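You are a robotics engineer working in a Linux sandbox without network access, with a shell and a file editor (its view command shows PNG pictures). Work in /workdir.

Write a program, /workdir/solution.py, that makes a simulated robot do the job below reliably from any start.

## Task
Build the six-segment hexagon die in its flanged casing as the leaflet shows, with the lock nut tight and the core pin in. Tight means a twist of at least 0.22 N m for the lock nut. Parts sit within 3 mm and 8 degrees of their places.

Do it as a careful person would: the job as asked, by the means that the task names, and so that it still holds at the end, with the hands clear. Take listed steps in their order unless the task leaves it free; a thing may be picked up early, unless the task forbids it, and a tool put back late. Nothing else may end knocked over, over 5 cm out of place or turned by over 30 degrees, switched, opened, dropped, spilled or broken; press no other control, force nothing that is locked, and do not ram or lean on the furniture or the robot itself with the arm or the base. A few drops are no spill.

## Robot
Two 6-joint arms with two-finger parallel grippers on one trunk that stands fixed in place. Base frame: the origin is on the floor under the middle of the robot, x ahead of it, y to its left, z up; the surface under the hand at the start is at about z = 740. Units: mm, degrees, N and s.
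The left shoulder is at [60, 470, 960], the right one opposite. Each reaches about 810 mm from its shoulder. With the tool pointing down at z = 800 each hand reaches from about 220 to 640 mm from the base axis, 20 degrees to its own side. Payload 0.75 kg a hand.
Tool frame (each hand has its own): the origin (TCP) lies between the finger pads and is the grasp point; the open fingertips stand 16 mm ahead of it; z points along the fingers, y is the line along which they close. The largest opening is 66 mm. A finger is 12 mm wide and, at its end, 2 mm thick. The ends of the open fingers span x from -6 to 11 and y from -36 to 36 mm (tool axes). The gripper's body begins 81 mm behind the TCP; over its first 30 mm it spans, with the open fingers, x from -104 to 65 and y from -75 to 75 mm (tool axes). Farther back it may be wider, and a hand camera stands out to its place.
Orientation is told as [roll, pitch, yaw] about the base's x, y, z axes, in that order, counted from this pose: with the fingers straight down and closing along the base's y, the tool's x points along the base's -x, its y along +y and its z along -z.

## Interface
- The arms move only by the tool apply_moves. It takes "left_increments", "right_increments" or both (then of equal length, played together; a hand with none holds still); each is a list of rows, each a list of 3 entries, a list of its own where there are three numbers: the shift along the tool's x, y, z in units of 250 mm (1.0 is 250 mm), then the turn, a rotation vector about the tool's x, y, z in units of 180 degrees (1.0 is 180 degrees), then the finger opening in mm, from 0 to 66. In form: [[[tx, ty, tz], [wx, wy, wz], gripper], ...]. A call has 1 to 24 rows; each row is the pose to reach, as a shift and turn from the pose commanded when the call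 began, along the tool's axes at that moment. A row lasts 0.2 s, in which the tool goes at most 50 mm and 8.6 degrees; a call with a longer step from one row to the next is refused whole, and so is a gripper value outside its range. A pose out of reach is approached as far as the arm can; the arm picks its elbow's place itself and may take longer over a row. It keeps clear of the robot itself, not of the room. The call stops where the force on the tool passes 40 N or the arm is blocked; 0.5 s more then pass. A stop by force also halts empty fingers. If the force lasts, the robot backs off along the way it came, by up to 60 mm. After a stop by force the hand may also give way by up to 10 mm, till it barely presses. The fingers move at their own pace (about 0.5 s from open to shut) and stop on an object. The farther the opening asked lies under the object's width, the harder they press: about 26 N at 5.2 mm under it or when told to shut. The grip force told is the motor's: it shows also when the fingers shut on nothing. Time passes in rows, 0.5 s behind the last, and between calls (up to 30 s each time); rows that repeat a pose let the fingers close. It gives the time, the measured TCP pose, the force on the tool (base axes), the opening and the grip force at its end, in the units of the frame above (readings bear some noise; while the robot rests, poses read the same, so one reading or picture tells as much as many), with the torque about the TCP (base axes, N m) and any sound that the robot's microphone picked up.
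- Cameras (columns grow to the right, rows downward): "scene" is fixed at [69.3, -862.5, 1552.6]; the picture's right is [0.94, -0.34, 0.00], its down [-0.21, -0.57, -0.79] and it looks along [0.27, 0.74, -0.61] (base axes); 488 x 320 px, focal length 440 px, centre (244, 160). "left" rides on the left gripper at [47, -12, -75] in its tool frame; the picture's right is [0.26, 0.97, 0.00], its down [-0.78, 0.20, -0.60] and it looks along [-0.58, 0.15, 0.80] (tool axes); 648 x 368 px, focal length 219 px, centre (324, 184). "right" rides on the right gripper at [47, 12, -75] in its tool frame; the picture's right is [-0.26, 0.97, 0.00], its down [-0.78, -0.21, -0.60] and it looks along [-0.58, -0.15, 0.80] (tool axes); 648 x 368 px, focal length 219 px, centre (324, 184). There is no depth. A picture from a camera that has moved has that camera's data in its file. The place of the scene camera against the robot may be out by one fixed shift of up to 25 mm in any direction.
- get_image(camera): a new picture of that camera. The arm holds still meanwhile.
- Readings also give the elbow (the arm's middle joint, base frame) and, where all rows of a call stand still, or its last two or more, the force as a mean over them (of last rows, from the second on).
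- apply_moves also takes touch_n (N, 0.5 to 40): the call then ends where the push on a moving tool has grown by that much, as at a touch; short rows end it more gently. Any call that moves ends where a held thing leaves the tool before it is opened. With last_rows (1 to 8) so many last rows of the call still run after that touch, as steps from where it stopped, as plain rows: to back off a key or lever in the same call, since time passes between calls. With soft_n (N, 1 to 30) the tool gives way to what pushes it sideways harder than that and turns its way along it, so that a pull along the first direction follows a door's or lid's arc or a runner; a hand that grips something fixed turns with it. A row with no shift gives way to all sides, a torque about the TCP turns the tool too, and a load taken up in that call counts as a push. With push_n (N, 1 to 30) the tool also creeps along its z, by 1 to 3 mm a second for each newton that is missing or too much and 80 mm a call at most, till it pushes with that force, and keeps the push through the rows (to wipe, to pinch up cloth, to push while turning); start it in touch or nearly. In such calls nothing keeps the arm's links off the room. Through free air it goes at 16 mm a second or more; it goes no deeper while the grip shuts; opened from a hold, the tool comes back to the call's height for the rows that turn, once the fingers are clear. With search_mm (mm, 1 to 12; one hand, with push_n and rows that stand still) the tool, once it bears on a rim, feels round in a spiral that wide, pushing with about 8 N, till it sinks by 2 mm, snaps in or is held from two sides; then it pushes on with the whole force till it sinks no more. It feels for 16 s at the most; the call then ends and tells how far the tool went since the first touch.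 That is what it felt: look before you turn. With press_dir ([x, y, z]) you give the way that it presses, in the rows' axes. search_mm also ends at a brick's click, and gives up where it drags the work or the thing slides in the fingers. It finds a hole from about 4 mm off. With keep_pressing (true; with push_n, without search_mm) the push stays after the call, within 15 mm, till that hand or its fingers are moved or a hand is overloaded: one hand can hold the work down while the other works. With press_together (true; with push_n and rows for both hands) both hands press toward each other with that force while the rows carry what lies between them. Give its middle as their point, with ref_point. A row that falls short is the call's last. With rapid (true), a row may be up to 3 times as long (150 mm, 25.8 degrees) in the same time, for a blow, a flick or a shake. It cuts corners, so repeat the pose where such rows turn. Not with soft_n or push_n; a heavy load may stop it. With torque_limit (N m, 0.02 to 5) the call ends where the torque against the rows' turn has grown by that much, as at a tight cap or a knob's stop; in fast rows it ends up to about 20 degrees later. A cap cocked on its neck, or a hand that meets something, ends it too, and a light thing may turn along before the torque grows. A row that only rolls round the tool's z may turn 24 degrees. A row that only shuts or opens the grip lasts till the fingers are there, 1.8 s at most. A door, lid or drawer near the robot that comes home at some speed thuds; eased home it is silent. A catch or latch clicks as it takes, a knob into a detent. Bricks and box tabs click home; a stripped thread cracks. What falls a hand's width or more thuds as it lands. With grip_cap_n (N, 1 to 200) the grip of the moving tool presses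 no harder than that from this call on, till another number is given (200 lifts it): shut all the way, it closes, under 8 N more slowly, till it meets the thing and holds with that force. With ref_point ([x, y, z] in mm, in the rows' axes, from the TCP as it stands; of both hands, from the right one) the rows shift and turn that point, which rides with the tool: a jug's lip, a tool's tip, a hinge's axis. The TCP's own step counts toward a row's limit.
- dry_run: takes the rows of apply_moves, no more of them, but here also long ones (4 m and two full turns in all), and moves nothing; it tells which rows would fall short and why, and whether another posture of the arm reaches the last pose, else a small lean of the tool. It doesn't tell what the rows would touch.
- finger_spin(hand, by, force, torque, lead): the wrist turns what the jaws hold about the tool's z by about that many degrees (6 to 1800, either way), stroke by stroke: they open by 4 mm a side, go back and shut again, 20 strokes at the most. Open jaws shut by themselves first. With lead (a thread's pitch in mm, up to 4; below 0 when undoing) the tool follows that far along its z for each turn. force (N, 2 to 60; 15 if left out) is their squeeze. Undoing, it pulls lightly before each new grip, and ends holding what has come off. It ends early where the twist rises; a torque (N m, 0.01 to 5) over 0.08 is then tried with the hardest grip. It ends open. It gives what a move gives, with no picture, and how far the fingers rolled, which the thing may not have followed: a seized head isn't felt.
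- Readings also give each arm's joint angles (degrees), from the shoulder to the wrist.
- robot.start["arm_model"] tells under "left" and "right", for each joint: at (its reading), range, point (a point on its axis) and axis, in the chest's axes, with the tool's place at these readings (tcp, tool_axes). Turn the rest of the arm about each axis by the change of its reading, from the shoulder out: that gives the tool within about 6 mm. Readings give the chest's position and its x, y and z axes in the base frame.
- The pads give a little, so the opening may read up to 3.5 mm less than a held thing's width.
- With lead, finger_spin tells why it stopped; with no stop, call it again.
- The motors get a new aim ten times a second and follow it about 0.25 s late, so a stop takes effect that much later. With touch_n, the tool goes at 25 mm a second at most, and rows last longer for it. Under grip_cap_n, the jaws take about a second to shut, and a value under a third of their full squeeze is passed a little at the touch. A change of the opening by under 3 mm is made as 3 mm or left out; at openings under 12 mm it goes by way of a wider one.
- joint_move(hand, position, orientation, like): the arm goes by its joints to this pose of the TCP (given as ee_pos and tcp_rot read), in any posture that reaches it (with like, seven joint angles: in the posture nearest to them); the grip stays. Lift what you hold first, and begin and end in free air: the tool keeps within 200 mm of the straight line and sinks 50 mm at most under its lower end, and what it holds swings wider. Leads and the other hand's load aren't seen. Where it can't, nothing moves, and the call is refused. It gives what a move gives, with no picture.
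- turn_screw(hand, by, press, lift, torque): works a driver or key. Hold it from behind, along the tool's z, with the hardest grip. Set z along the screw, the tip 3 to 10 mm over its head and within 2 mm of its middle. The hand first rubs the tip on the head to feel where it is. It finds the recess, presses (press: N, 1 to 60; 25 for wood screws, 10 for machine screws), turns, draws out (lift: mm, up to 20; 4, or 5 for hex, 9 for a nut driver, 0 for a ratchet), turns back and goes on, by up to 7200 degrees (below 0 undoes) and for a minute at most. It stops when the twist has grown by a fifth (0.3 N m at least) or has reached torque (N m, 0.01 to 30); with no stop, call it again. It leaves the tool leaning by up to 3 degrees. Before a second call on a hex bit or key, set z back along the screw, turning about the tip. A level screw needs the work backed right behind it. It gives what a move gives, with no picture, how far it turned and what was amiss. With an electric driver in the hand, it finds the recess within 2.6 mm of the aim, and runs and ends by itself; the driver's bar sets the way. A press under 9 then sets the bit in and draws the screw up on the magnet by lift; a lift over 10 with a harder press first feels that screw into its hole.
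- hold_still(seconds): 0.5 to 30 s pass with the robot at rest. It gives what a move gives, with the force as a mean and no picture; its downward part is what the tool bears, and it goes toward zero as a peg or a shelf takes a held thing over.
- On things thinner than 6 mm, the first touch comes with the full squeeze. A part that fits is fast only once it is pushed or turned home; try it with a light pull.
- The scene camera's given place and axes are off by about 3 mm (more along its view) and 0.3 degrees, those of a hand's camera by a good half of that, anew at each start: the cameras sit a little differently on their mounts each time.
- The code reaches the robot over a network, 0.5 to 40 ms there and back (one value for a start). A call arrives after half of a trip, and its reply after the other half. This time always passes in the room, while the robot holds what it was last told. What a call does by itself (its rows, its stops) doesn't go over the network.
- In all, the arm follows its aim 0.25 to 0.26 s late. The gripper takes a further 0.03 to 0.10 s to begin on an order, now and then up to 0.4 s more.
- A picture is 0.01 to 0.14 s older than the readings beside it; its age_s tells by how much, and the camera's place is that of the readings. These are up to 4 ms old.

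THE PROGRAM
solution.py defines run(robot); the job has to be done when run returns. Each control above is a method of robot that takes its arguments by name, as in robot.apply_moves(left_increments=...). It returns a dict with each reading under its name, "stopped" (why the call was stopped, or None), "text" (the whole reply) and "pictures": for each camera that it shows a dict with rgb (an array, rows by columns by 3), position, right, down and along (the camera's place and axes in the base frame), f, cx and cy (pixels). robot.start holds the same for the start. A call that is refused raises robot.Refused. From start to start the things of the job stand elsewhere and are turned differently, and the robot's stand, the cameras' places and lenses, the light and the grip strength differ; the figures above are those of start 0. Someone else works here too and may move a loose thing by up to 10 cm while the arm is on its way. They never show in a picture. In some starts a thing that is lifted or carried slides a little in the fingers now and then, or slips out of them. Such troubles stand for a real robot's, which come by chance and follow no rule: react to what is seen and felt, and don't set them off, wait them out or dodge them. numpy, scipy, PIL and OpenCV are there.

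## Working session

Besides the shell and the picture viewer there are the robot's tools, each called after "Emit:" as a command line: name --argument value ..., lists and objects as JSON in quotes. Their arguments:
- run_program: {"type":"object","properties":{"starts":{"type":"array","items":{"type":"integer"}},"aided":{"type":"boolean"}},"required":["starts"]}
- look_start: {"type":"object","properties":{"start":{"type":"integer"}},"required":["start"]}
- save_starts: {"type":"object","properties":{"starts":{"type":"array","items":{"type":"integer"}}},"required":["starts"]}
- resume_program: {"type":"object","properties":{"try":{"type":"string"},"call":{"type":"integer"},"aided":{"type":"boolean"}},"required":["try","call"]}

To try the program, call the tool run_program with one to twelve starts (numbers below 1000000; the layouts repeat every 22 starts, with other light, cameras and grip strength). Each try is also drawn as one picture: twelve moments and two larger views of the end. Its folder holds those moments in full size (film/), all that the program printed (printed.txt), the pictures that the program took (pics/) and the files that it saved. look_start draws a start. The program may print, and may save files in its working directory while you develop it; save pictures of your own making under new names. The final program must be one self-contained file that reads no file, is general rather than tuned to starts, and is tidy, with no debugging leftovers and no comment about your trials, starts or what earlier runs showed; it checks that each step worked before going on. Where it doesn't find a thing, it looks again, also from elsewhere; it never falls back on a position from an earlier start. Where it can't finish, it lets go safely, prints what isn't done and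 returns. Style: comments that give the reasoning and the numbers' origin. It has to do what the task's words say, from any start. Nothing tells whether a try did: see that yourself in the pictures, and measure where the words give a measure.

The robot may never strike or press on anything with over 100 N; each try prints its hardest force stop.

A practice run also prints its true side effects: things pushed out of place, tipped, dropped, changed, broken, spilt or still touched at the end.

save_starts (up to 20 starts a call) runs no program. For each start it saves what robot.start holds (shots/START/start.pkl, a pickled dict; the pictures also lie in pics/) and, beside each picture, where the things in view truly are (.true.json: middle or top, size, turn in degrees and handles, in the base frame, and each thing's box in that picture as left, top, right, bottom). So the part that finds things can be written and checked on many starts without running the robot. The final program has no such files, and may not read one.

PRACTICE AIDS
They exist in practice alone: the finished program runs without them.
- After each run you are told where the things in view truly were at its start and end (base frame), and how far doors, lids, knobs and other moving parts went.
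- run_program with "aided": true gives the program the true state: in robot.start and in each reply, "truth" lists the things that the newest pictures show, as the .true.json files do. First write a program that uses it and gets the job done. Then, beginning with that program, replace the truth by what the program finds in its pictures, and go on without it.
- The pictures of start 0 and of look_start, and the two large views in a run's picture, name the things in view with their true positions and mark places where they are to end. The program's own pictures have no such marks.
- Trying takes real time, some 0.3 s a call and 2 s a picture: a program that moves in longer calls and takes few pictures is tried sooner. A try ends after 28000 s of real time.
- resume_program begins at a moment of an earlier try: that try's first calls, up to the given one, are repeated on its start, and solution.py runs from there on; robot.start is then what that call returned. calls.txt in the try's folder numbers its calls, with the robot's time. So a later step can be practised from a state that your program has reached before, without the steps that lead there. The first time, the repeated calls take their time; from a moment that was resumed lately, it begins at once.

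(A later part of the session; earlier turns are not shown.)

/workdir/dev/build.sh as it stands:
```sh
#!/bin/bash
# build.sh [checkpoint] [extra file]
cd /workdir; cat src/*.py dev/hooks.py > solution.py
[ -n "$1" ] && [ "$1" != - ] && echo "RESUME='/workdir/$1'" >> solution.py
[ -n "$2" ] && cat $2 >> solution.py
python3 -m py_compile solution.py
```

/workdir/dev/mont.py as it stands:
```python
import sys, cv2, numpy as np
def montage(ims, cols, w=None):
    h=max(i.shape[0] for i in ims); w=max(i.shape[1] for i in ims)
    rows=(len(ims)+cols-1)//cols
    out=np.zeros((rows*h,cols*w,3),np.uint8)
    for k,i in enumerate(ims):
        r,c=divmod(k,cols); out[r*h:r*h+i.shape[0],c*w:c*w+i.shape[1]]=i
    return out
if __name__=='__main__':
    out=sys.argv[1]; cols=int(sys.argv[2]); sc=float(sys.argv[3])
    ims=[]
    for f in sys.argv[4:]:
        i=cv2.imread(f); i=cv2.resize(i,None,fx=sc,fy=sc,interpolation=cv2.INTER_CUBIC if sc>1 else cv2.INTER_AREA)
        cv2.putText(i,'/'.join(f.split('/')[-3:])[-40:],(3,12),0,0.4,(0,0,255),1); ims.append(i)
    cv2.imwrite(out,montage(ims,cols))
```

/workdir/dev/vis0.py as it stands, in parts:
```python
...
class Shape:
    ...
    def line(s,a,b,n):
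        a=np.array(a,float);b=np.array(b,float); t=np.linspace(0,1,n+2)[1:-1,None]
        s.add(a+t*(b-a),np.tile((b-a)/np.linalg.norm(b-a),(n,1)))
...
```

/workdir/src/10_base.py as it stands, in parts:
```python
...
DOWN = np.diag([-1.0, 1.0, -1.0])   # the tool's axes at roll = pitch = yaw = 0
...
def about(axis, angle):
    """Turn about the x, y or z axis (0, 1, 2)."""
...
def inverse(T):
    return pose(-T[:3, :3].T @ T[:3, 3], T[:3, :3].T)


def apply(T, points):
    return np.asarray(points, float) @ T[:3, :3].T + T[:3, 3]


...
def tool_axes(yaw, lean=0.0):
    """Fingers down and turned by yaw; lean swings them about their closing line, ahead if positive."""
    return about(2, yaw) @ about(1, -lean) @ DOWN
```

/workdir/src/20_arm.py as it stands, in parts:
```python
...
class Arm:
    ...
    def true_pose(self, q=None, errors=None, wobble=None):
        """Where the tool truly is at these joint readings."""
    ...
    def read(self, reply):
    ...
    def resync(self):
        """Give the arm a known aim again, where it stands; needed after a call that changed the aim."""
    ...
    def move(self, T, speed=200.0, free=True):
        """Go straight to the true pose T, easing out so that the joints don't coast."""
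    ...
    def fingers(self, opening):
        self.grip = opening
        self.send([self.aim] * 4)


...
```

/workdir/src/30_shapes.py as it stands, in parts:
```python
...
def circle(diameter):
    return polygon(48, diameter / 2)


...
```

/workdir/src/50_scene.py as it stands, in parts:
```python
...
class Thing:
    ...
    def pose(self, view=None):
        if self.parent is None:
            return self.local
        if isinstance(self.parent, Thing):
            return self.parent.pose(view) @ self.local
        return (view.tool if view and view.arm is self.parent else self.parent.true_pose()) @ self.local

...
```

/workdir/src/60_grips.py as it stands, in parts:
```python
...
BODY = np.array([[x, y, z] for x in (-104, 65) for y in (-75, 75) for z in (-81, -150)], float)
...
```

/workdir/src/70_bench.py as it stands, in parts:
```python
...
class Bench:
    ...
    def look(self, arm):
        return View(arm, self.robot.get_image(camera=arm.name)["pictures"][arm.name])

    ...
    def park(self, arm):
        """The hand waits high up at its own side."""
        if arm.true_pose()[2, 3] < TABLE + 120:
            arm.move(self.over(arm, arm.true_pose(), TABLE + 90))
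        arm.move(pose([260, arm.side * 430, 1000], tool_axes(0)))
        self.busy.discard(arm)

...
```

```bash
cd /workdir
cat > dev/x1.py <<'E'
def EXTRA(job):
    L,R=job.arms
    for a in job.arms: a.resync(); job.park(a)
    R.fingers(20)
    R.move(pose([340,-60,900],tool_axes(0)))
    out=[]
    def shot(tag):
        v=job.look(L); out.append((v.rgb,v.T,v.f,v.centre,R.true_pose(),R.opening))
    C=about(2,-90)@about(1,-60)@DOWN
    L.move(pose([330,230,1000],C)); L.move(pose([330,170,990],C))
    for yaw in (0,90,-90):
        R.move(pose([340,-60,900],tool_axes(yaw))); shot(yaw)
    pickle.dump(out,open('grip.pkl','wb'))
E
dev/build.sh - dev/x1.py
```

```text
(no output)
```

Emit:
run_program --starts '[6]'

```text
start 6: the program ran to its end; ended at 34 s after 16 calls; force stops 0; side effects: none; picture: runs/013_start6/film.png
truly, at the start (base frame, mm): flanged casing middle [518.0, 20.0, 757.0], turned -167.0 degrees; hex ejector middle [365.0, -138.0, 747.0], turned -37.0 degrees; carbide segment middle [326.0, -163.0, 754.0], turned 144.0 degrees; carbide segment middle [596.0, 5.0, 754.0], turned 25.0 degrees; carbide segment middle [440.0, 28.0, 754.0], turned -91.0 degrees; carbide segment middle [377.0, 42.0, 754.0], turned -31.0 degrees; carbide segment middle [324.0, -17.0, 754.0], turned 127.0 degrees; carbide segment middle [271.0, -88.0, 754.0], turned -128.0 degrees; clamp ring middle [382.0, -91.0, 748.0], turned -67.0 degrees; core pin middle [537.0, -162.0, 779.0], turned -53.0 degrees; lock nut middle [395.0, -209.0, 755.0], turned 95.0 degrees; pin block middle [525.0, -145.0, 753.0], turned -53.0 degrees
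truly, at the end (base frame, mm): flanged casing middle [518.0, 20.0, 757.0], turned -167.0 degrees; hex ejector middle [365.0, -138.0, 747.0], turned -37.0 degrees; carbide segment middle [326.0, -163.0, 754.0], turned 144.0 degrees; carbide segment middle [596.0, 5.0, 754.0], turned 25.0 degrees; carbide segment middle [324.0, -17.0, 754.0], turned 127.0 degrees; carbide segment middle [271.0, -88.0, 754.0], turned -128.0 degrees; clamp ring middle [382.0, -91.0, 748.0], turned -67.0 degrees; core pin middle [537.0, -162.0, 779.0], turned -53.0 degrees; lock nut middle [395.0, -209.0, 755.0], turned 95.0 degrees; pin block middle [525.0, -145.0, 753.0], turned -53.0 degrees; blue piercing punch middle [510.0, 371.0, 779.0], turned -90.0 degrees; punch stand middle [510.0, 415.0, 752.0], turned -90.0 degrees; leaflet middle [733.0, -4.0, 873.0], turned -93.0 degrees
calls 16 real 34
```

```bash
cd /workdir; python3 - <<'E'
exec(open('/workdir/dev/lib.py').read())
ims=[]
for rgb,T,f,c,tool,o in pickle.load(open(glob.glob('runs/013*/grip.pkl')[0],'rb')):
    im=(255*(rgb[:260,170:480,::-1]/255.)**.55).astype(np.uint8); im=cv2.resize(im,None,fx=2.4,fy=2.4,interpolation=cv2.INTER_CUBIC)
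    P=lambda p:tuple((((lambda q:q[:2]/q[2]*f+c)(apply(inverse(T)@tool,p))-[170,0])*2.4).astype(int).tolist())
    for a in BODY:
        for b in BODY:
            if (a!=b).sum()==1: cv2.line(im,P(a),P(b),(0,0,255),1)
    cv2.circle(im,P([0,0,16]),3,(0,255,255),-1); cv2.circle(im,P([47,12,-75]),3,(0,255,0),-1)
    ims.append(im[::-1,::-1])
cv2.imwrite('v/a.png',montage(ims,2))
E
```

```text
(no output)
```

View /workdir/v/a.png

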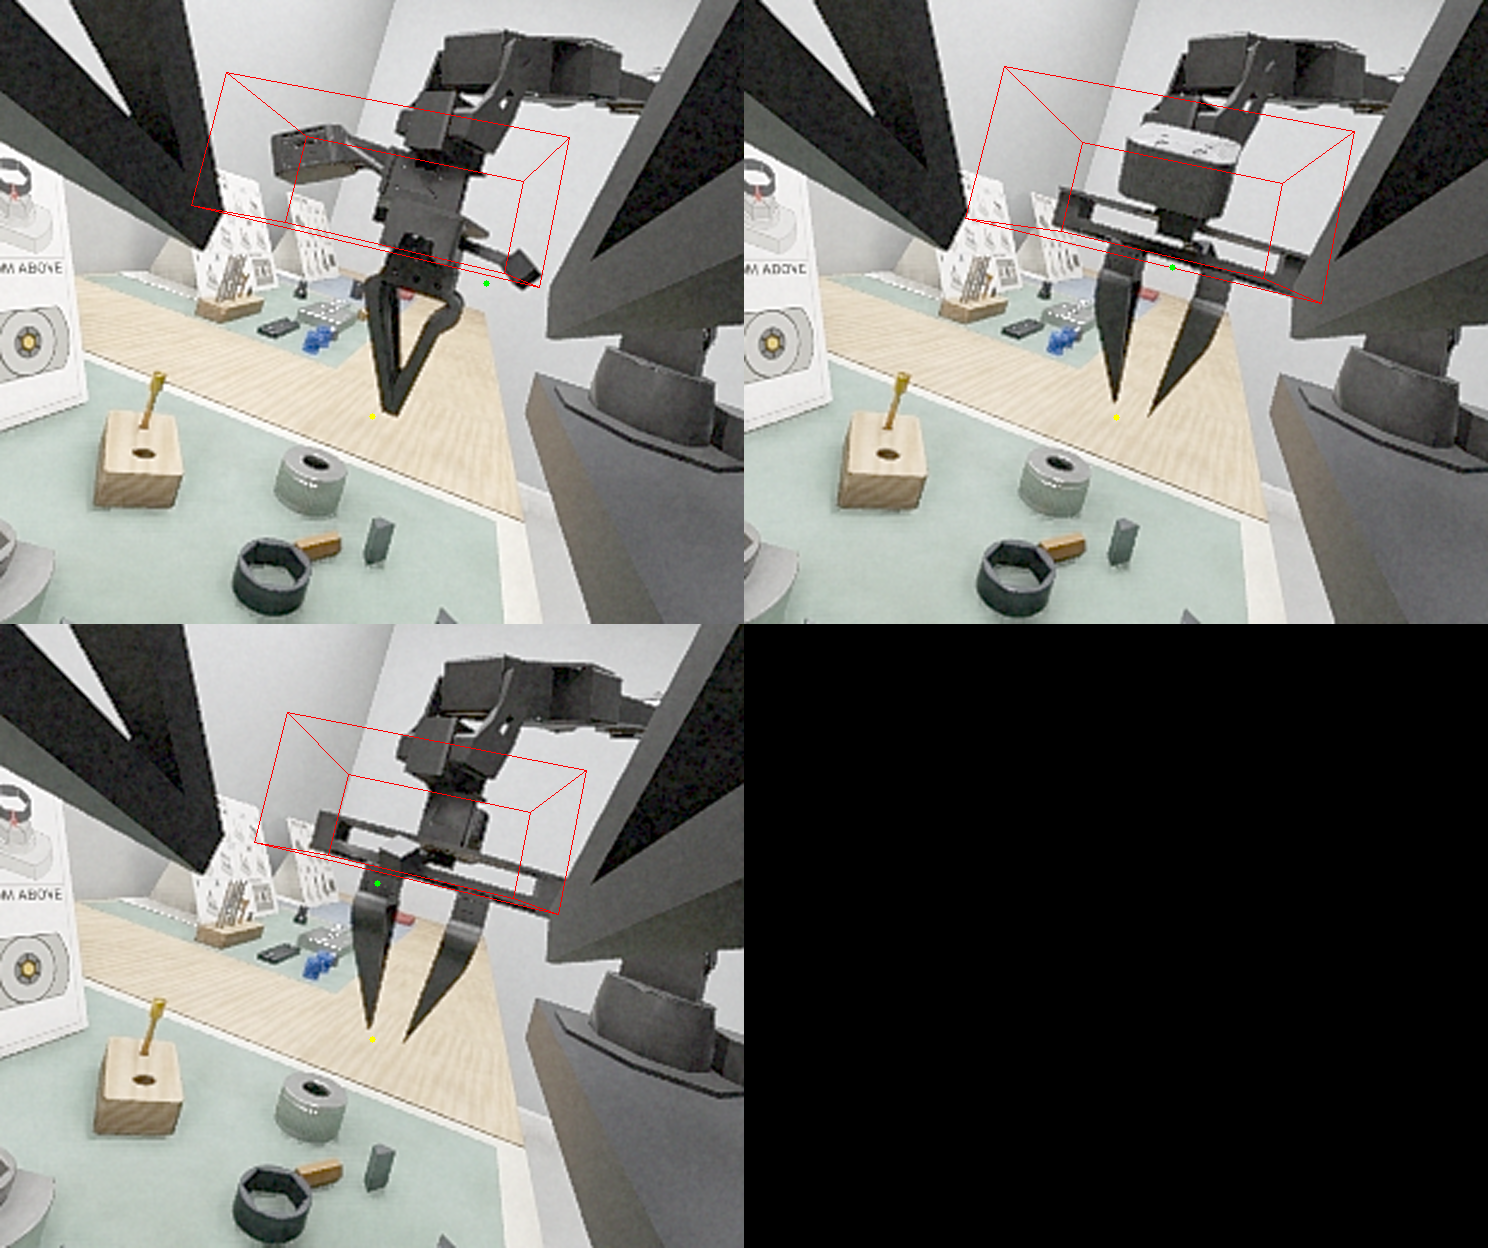

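```bash
cd /workdir && wc -l src/*.py dev/*.py dev/*.sh
```

```text
    89 src/10_base.py
   209 src/20_arm.py
   111 src/30_shapes.py
   150 src/40_view.py
   193 src/50_scene.py
   143 src/55_search.py
    51 src/60_grips.py
   215 src/70_bench.py
   154 src/80_hands.py
   192 src/90_job.py
    13 dev/an1.py
    14 dev/an2.py
    31 dev/an3.py
    54 dev/an4.py
    16 dev/an5.py
    10 dev/an6.py
    32 dev/an7.py
    51 dev/an8.py
    24 dev/an9.py
    29 dev/base0.py
    49 dev/base1.py
    20 dev/blob0.py
     9 dev/crop.py
    61 dev/dims.py
    27 dev/exp1.py
    23 dev/exp2.py
   118 dev/hooks.py
    29 dev/kin.py
     6 dev/layouts.py
    20 dev/lib.py
    15 dev/mont.py
    17 dev/ov.py
    16 dev/plot.py
   188 dev/vis0.py
    13 dev/x1.py
     6 dev/build.sh
     4 dev/lg.sh
  2402 total
```

```bash
cd /workdir && cat src/10_base.py src/20_arm.py src/30_shapes.py
```

```text
"""Builds the six-segment hexagon die: casing, ejector, segments, clamp ring, lock nut, core pin.

Units are mm and degrees; poses are 4 x 4 matrices, in the base frame unless said otherwise.
"""
import copy

import cv2
import numpy as np
from scipy.ndimage import maximum_filter
from scipy.optimize import least_squares
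from scipy.spatial import ConvexHull
from scipy.spatial.transform import Rotation

TABLE = 740.0                       # height of the bench, from the robot's description
UP = np.array([0.0, 0.0, 1.0])
DOWN = np.diag([-1.0, 1.0, -1.0])   # the tool's axes at roll = pitch = yaw = 0
RAD = np.pi / 180
norm = np.linalg.norm


class Trouble(Exception):
    """A step did not work; the caller may try it again."""


class Lost(Trouble):
    """The part has left the fingers."""


# ---------------------------------------------------------------------------- geometry

def rot(vector):
    return Rotation.from_rotvec(np.asarray(vector, float) * RAD).as_matrix()


def rotvec(R):
    return Rotation.from_matrix(R).as_rotvec() / RAD


def about(axis, angle):
    """Turn about the x, y or z axis (0, 1, 2)."""
    c, s = np.cos(angle * RAD), np.sin(angle * RAD)
    i, j = (axis + 1) % 3, (axis + 2) % 3
    R = np.eye(3)
    R[i, i], R[i, j], R[j, i], R[j, j] = c, -s, s, c
    return R


def pose(p=(0, 0, 0), R=None):
    T = np.eye(4)
    T[:3, 3] = p
    if R is not None:
        T[:3, :3] = R
    return T


def inverse(T):
    return pose(-T[:3, :3].T @ T[:3, 3], T[:3, :3].T)


def apply(T, points):
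    return np.asarray(points, float) @ T[:3, :3].T + T[:3, 3]


def step_pose(x):
    """The pose of a shift x[:3] and a rotation vector x[3:]."""
    return pose(x[:3], rot(x[3:]))


def pose_step(T):
    return np.r_[T[:3, 3], rotvec(T[:3, :3])]


def raised(T, height):
    return pose(height * UP) @ T


def wrap(angle, period=360.0):
    return (angle + period / 2) % period - period / 2


def heading(vector):
    return np.arctan2(vector[1], vector[0]) / RAD


def tool_axes(yaw, lean=0.0):
    """Fingers down and turned by yaw; lean swings them about their closing line, ahead if positive."""
    return about(2, yaw) @ about(1, -lean) @ DOWN


# ---------------------------------------------------------------------------- the arms

LINK_TO_TOOL = np.array([[0.0, 0, 1], [0, 1, 0], [-1, 0, 0]])
UPPER_ARM_KINK = 11.31              # the elbow stands 60 mm ahead of the 300 mm upper arm
# How far the true arm may differ from its readings (one standard deviation): six joint offsets,
# the shoulder's shift and tilt, two link lengths, the droop of three joints per metre of lever,
# and the hand's shift and turn.
ARM_SPREAD = np.array([2, 2, 2, 4, 3, 2, 6, 6, 6, .4, .4, 2, 2, 1.5, 1.5, 1, 2, 2, 2, .3, .3, .3])
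# Joint friction as a dead band, measured by rocking the joints: its half width, how far gravity
# shifts its middle per metre of lever, and the scatter of a joint's resting place.
SLACK = np.array([.3, .85, .25, .12, .12, .3])
SAG = np.array([0, 2.3, 2.2, 0, 0, 0])
SCATTER = np.array([.1, .15, .25, .12, .22, .12])


class Arm:
    """One arm: its kinematics, what has been learned about their errors, and its moves.

    Joint friction acts as a dead band: a joint comes to rest `slack` short of its aim, around
    a `sag` that gravity sets. Every aim is corrected for both, and each free move refines them.
    """

    def __init__(self, robot, name):
        self.robot, self.name = robot, name
        self.side = 1 if name == "left" else -1
        model = robot.start["arm_model"][name]
        points = np.array(model["point"])
        self.shoulder = points[1] + robot.start["chest position"]
        self.links = (norm(points[3] - points[1]), norm(points[5] - points[3]),
                      norm(model["tcp"] - points[5]))
        self.limits = np.array(model["range"])[[0, 1, 3, 4, 5, 6]]
        self.errors, self.wobble = np.zeros(len(ARM_SPREAD)), np.zeros(6)
        self.slack, self.extra_sag = SLACK.copy(), np.zeros(6)
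        self.doubt = np.array([np.diag([.1 + s / 7, k / 3]) ** 2 for s, k in zip(SAG, SLACK)])     # of those two
        self.grip, self.held = 66.0, None
        self.q = np.array(model["at"])[[0, 1, 3, 4, 5, 6]] * [-self.side, 1, 1, -self.side, 1, -self.side]
        self.read(robot.start)
        self.aim = self.q.copy()
        camera = robot.start["pictures"][name]
        self.mount = inverse(self.forward(self.q)) @ camera_pose(camera)

    # -- kinematics; the left arm's mirrored joints are counted like the right arm's

    def forward(self, q, stretch=(0, 0)):
        upper, fore, hand = self.links
        a, b = (q[1] + UPPER_ARM_KINK) * RAD, (q[1] + q[2]) * RAD
        upper, fore = upper + stretch[0], fore + stretch[1]
        waist = about(2, q[0])
        wrist = waist @ [upper * np.sin(a) + fore * np.sin(b), 0, upper * np.cos(a) + fore * np.cos(b)]
        R = waist @ about(1, q[1] + q[2] - 90) @ about(0, q[3]) @ about(1, q[4]) @ about(0, q[5])
        return pose(self.shoulder + wrist + hand * R[:, 0], R @ LINK_TO_TOOL)

    def stretch(self, T):
        """Distance from the shoulder to the wrist."""
        return norm(T[:3, 3] - self.links[2] * T[:3, 2] - self.shoulder)

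    def solve(self, T):
        """Joint angles for a pose, elbow up; beyond reach the arm just points there."""
        upper, fore, hand = self.links
        w = T[:3, 3] - hand * T[:3, 2] - self.shoulder
        bend = np.arccos(np.clip((w @ w - upper ** 2 - fore ** 2) / (2 * upper * fore), -1, 1))
        a = np.arctan2(norm(w[:2]), w[2]) - np.arctan2(fore * np.sin(bend), upper + fore * np.cos(bend))
        q = [heading(w), a / RAD - UPPER_ARM_KINK, bend / RAD + UPPER_ARM_KINK]
        R = (about(2, q[0]) @ about(1, q[1] + q[2] - 90)).T @ T[:3, :3] @ LINK_TO_TOOL.T
        return np.array(q + [np.arctan2(R[1, 0], -R[2, 0]) / RAD, np.arccos(np.clip(R[0, 0], -1, 1)) / RAD,
                             np.arctan2(R[0, 1], R[0, 2]) / RAD])

    def levers(self, q):
        """How far the tool stands out from the joints that bear it, in metres."""
        a, b, c = np.sin(np.array([q[1] + UPPER_ARM_KINK, q[1] + q[2], q[1] + q[2] + q[4]]) * RAD) * self.links
        return np.array([0, a + b + c, b + c, 0, c, 0]) / 1000

    def sag(self, q):
        return SAG * self.levers(q) + self.extra_sag

    def true_pose(self, q=None, errors=None, wobble=None):
        """Where the tool truly is at these joint readings."""
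        q = self.q if q is None else q
        e = self.errors if errors is None else errors
        bent = q + e[:6] + self.levers(q) * [0, e[13], e[14], 0, e[15], 0]
        T = self.forward(bent, e[11:13])
        tilt = about(0, e[9]) @ about(1, e[10])
        T = pose(self.shoulder + e[6:9] + tilt @ (T[:3, 3] - self.shoulder), tilt @ T[:3, :3])
        e = e[16:22] + (self.wobble if wobble is None else wobble)
        return T @ pose(e[:3], about(0, e[3]) @ about(1, e[4]) @ about(2, e[5]))

    def joints_for(self, T, spare=3.0):
        """The readings at which the tool truly is at T, with so much reach to spare; else None."""
        asked = T
        for _ in range(6):
            q = self.solve(asked)
            if self.stretch(asked) > self.links[0] + self.links[1] - (spare if _ else -25):
                return None
            asked = self.forward(q) @ inverse(self.true_pose(q)) @ T
        inside = np.all(q > self.limits[:, 0] + 5) and np.all(q < self.limits[:, 1] - [5, 2, 5, 5, 5, 5])
        return q if inside and q[4] > 12 else None

    # -- moves

    def read(self, reply):
        self.reply = reply
        R = Rotation.from_euler("xyz", reply[self.name + "_tcp_rot"], degrees=True).as_matrix() @ DOWN
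        q = self.solve(pose(reply[self.name + "_ee_pos"], R))
        self.q = self.q + wrap(q - self.q)
        self.q[5] = -self.side * reply[self.name + "_joint angles"][6] + wrap(
            q[5] + self.side * reply[self.name + "_joint angles"][6])
        self.opening = reply[self.name + "_opening"]

    def resync(self):
        """Give the arm a known aim again, where it stands; needed after a call that changed the aim."""
        self.aim = self.q - self.sag(self.q)
        T = self.forward(self.aim)
        angles = Rotation.from_matrix(T[:3, :3] @ DOWN).as_euler("xyz", degrees=True)
        try:
            self.read(self.robot.joint_move(hand=self.name, position=T[:3, 3].tolist(), orientation=angles.tolist()))
        except self.robot.Refused:
            pass                    # The aim is then off by the dead band at most, which `sag` takes up.

    def send(self, aims, **options):
        """Play these joint aims, one to a row; a step too long for a row is split."""
        poses, last = [], self.aim
        for aim in aims:
            step = pose_step(inverse(self.forward(last)) @ self.forward(aim))
            n = int(max(norm(step[:3]) / 46, norm(step[3:]) / 8.2)) + 1
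            poses += [self.forward(last + (aim - last) * (k + 1) / n) for k in range(n)]
            last = aim
        origin = self.forward(self.aim)
        for i in range(0, len(poses), 20):      # 20 rows turn by less than half a circle
            steps = [pose_step(inverse(origin) @ T) for T in poses[i:i + 20]]
            rows = [[(s[:3] / 250).tolist(), (s[3:] / 180).tolist(), float(self.grip)] for s in steps]
            reply = self.robot.apply_moves(**{self.name + "_increments": rows}, **options)
            self.read(reply)
            origin = poses[i + len(rows) - 1]
            if reply["stopped"] or "short by" in reply["text"]:
                self.resync()
                raise Trouble("the %s arm's move ended early (%s)" % (self.name, reply["stopped"] or "fell short"))
        self.aim = last

    def follow(self, path, free=True):
        """Lead the joints through these readings, each aim set beyond its dead band.

        The last aim lies in the middle of the band, so that the joints don't creep on. `free`
        says that the tool touches nothing, so that what is missing at the end is the joints' own doing.
        """
        start, last, way, aims = self.q, self.q, np.zeros(6), []
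        for q in path:
            moving = np.abs(q - last) > .02
            way = np.where(moving, np.sign(q - last), way)
            last = np.where(moving, q, last)
            aims.append(last - self.sag(last) + way * self.slack)
        self.send(aims + [aims[-1], last - self.sag(last)])
        self.doubt[:, 0, 0] += (.02 + .03 * SAG) ** 2 * (.3 + norm((last - start)[:5]) / 5)
        for j in np.flatnonzero(free & (way != 0) & (np.abs(self.q - start) > .1)):
            h = np.array([1, -way[j]])      # a Kalman filter for the joint's sag and slack
            gain = self.doubt[j] @ h / (h @ self.doubt[j] @ h + SCATTER[j] ** 2)
            self.doubt[j] -= np.outer(gain, h @ self.doubt[j])
            self.extra_sag[j] += gain[0] * (self.q - last)[j]
            self.slack[j] = np.clip(self.slack[j] + gain[1] * (self.q - last)[j], .03, 2)

    def move(self, T, speed=200.0, free=True):
        """Go straight to the true pose T, easing out so that the joints don't coast."""
        goal = self.joints_for(T)
        if goal is None:
            raise Trouble("out of the %s arm's reach" % self.name)
        A, B = self.forward(self.q), self.forward(goal)
        swing = np.arccos(np.clip(A[:3, 2] @ B[:3, 2], -1, 1)) / RAD
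        roll = abs((goal - self.q) @ [-1, 0, 0, 0, 0, 1])
        rows = max(norm(B[:3, 3] - A[:3, 3]) / (.2 * speed), np.hypot(swing, roll) / 7.5)
        n = 3
        while True:
            pace = np.minimum(np.minimum(.5 * np.arange(1, n + 1), 12 / speed * np.arange(n, 0, -1) ** 2), 1)
            if pace.sum() >= rows:
                break
            n += 1
        path = []
        for f in np.cumsum(pace) / pace.sum():
            # The roll is led as a joint, so it never takes the way through its end stop.
            z = (1 - f) * A[:3, 2] + f * B[:3, 2]
            z /= norm(z)
            y = np.cross(z, [1, 0, 0]) if abs(z[0]) < .8 else np.cross(z, [0, 1, 0])
            y /= norm(y)
            q = self.solve(pose((1 - f) * A[:3, 3] + f * B[:3, 3], np.c_[np.cross(y, z), y, z]))
            q[5] = (1 - f) * self.q[5] + f * goal[5]
            path.append(q)
        self.follow(path, free)

    def miss(self, T):
        """The shift and turn that lead from the tool's true pose to T."""
        now = self.true_pose()
        return np.r_[T[:3, 3] - now[:3, 3], rotvec(T[:3, :3] @ now[:3, :3].T)]

    def settle(self, T, within=1.0, tries=3):
        """Creep closer to T. Every move scatters by about a millimetre, so it may take a few."""
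        for _ in range(tries):
            miss = self.miss(T)
            if norm(miss[:2]) < within and abs(miss[2]) < 1.3 * within and norm(miss[3:]) < .6 + within / 2:
                return
            self.move(T, 30)

    def fingers(self, opening):
        self.grip = opening
        self.send([self.aim] * 4)


def camera_pose(picture):
    axes = np.c_[picture["right"], picture["down"], picture["along"]]
    return pose(picture["position"], Rotation.from_matrix(axes).as_matrix())




# ---------------------------------------------------------------------------- shapes

def polygon(corners, radius, first=0.0):
    angles = (first + np.arange(corners) * 360 / corners) * RAD
    return radius * np.c_[np.cos(angles), np.sin(angles)]


def circle(diameter):
    return polygon(48, diameter / 2)


def hexagon(across_flats):
    return polygon(6, across_flats / np.sqrt(3), 30)


def oblong(x, y):
    return np.array([[-x, -y], [x, -y], [x, y], [-x, y]]) / 2


def level(outline, z):
    return np.c_[outline, np.full(len(outline), float(z))]


class Shape:
    """A part as a camera sees it: points along its edges, and convex cells that may hide them.

    `solids` and `hollows` are stacks of (height, outline); the origin is the middle of the foot.
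    The shape looks the same after a turn by `period`.
    """

    def __init__(self, solids, hollows=(), period=360):
        self.period, self.cells, self.views, edges = period, [], {}, []
        for stack, sign in [(s, 1) for s in solids] + [(h, -1) for h in hollows]:
            rims = [level(outline, z) for z, outline in stack]
            for rim in rims:
                edges += [(a, b, 0 * a, 0 * a) for a, b in zip(rim, np.roll(rim, -1, 0))]
            for low, high in zip(rims, rims[1:]):
                faces = np.cross(np.roll(low, -1, 0) - low, high - low)
                faces /= norm(faces, axis=1)[:, None]
                self.cells.append((np.r_[faces, [-UP, UP]], np.r_[(faces * low).sum(1), -low[0, 2], high[0, 2]], sign))
                for a, b, m, n in zip(low, high, faces, np.roll(faces, 1, 0)):
                    smooth = m @ n > .97        # such an edge shows only as part of the outline
                    edges.append((a, b, m * smooth, n * smooth))
        rows = []
        for a, b, m, n in edges:
            count = int(round(norm(b - a) / 1.3)) or int(a[2] == b[2])
            rows += [(a + (b - a) * (k + .5) / count, (b - a) / count, m, n) for k in range(count)]
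        self.points, self.tangents, self.faces, self.next_faces = np.array(rows).transpose(1, 0, 2)
        self.hull = np.concatenate([level(outline, z) for stack in solids for z, outline in stack])
        self.height = self.hull[:, 2].max()
        self.middle = (self.hull.min(0) + self.hull.max(0)) / 2
        self.radius = norm(self.hull - self.middle, axis=1).max()

    def hides(self, points, eye):
        """Whether the lines from these points to the eye pass through the material."""
        rays, inside = eye - points, 0
        for faces, offsets, sign in self.cells:
            rate = rays @ faces.T
            reach = (offsets - points @ faces.T) / np.where(np.abs(rate) < 1e-9, 1e-9, rate)
            leave = np.where(rate > -1e-9, reach, 1).min(1, initial=1)
            enter = np.where(rate > -1e-9, 0, reach).max(1, initial=0)
            inside = inside + sign * np.maximum(leave - enter, 0)
        return inside * norm(rays, axis=1) > .4

    def edges(self, eye):
        """The edge points and their tangents that are in sight of the eye."""
        rays = eye - self.points
        i = np.flatnonzero((rays * self.faces).sum(1) * (rays * self.next_faces).sum(1) <= 0)
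        i = i[~self.hides(self.points[i], eye)]
        return self.points[i], self.tangents[i]

    def sketch(self, eye):
        """About 60 of those points, remembered for each direction of view."""
        way = (eye - self.middle) / norm(eye - self.middle)
        key = tuple(np.rint(way * 8))
        if key not in self.views:
            points, tangents = self.edges(self.middle + 250 * np.array(key) / norm(key))
            weight = np.cumsum(norm(np.cross(tangents, way), axis=1))
            i = np.unique(np.searchsorted(weight, (np.arange(60) + .5) / 60 * weight[-1]))
            self.views[key] = points[i], tangents[i]
        return self.views[key]


# The parts' sizes were measured in the hand cameras' pictures. A small chamfer shows as one edge.
SEGMENT_SEAT = 12.9                 # from the die's axis to the middle of a seated segment
HOLE_FLOOR, POCKET_FLOOR, BOSS_TOP = 6.0, 22.0, 34.0
WEDGE = np.array([[-5.95, -3.7], [5.95, -10.6], [5.95, 10.6], [-5.95, 3.7]])     # the die's axis lies along -x
FLANGE = np.r_[polygon(72, 46, 2.5)[np.abs(polygon(72, 46, 2.5)[:, 1]) < 28], oblong(71.2, 58.3)]
FLANGE = FLANGE[np.argsort(np.arctan2(FLANGE[:, 1], FLANGE[:, 0]))]
SHAPES = {
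    "casing": Shape([[(0, FLANGE), (21.6, FLANGE)], [(21.6, circle(50)), (33, circle(50)), (BOSS_TOP, circle(48.3))]],
                    [[(21.5, hexagon(39)), (BOSS_TOP, hexagon(39))], [(HOLE_FLOOR, hexagon(14.8)), (21.5, hexagon(14.8))]], 180),
    "ejector": Shape([[(.6, hexagon(13.4)), (37.4, hexagon(13.4))]], [[(.6, circle(6.4)), (37.4, circle(6.4))]], 60),
    "segment": Shape([[(.55, WEDGE), (27.45, WEDGE)]]),
    "ring": Shape([[(0, circle(49)), (16, circle(49))]], [[(0, hexagon(39.2)), (16, hexagon(39.2))]], 60),
    "nut": Shape([[(0, circle(58)), (30, circle(58))]],
                 [[(0, circle(51)), (26, circle(51))], [(26, circle(25)), (30, circle(25))]], 0),
    "pin": Shape([[(0, circle(6)), (53, circle(6))], [(53, circle(12)), (66, circle(12))]], period=0),
    "block": Shape([[(0, oblong(98, 56)), (26, oblong(98, 56))]], period=180),
}

# A finger in the tool frame, its pad at y = 0 and its back towards +y: a wedge, and a bulge at its root.
FINGER = np.array([[-.9, -.2, 16.1], [8.4, -.2, 16.1], [-.9, 2.6, 16.1], [8.4, 2.6, 16.1],
                   [-27.8, 7.0, -60], [24.2, 7.0, -60], [24.2, 34.4, -60], [-27.8, 34.4, -60]])
FINGER_ROOT = np.array([[x, y, z] for x in (-26, 23) for y, z in ((8, -45), (8, -75), (50, -75), (46, -48), (36, -38), (26, -38))], float)


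def on_finger(points, side, opening):
    return (points + [0, opening / 2, 0]) * [1, side, 1]
```

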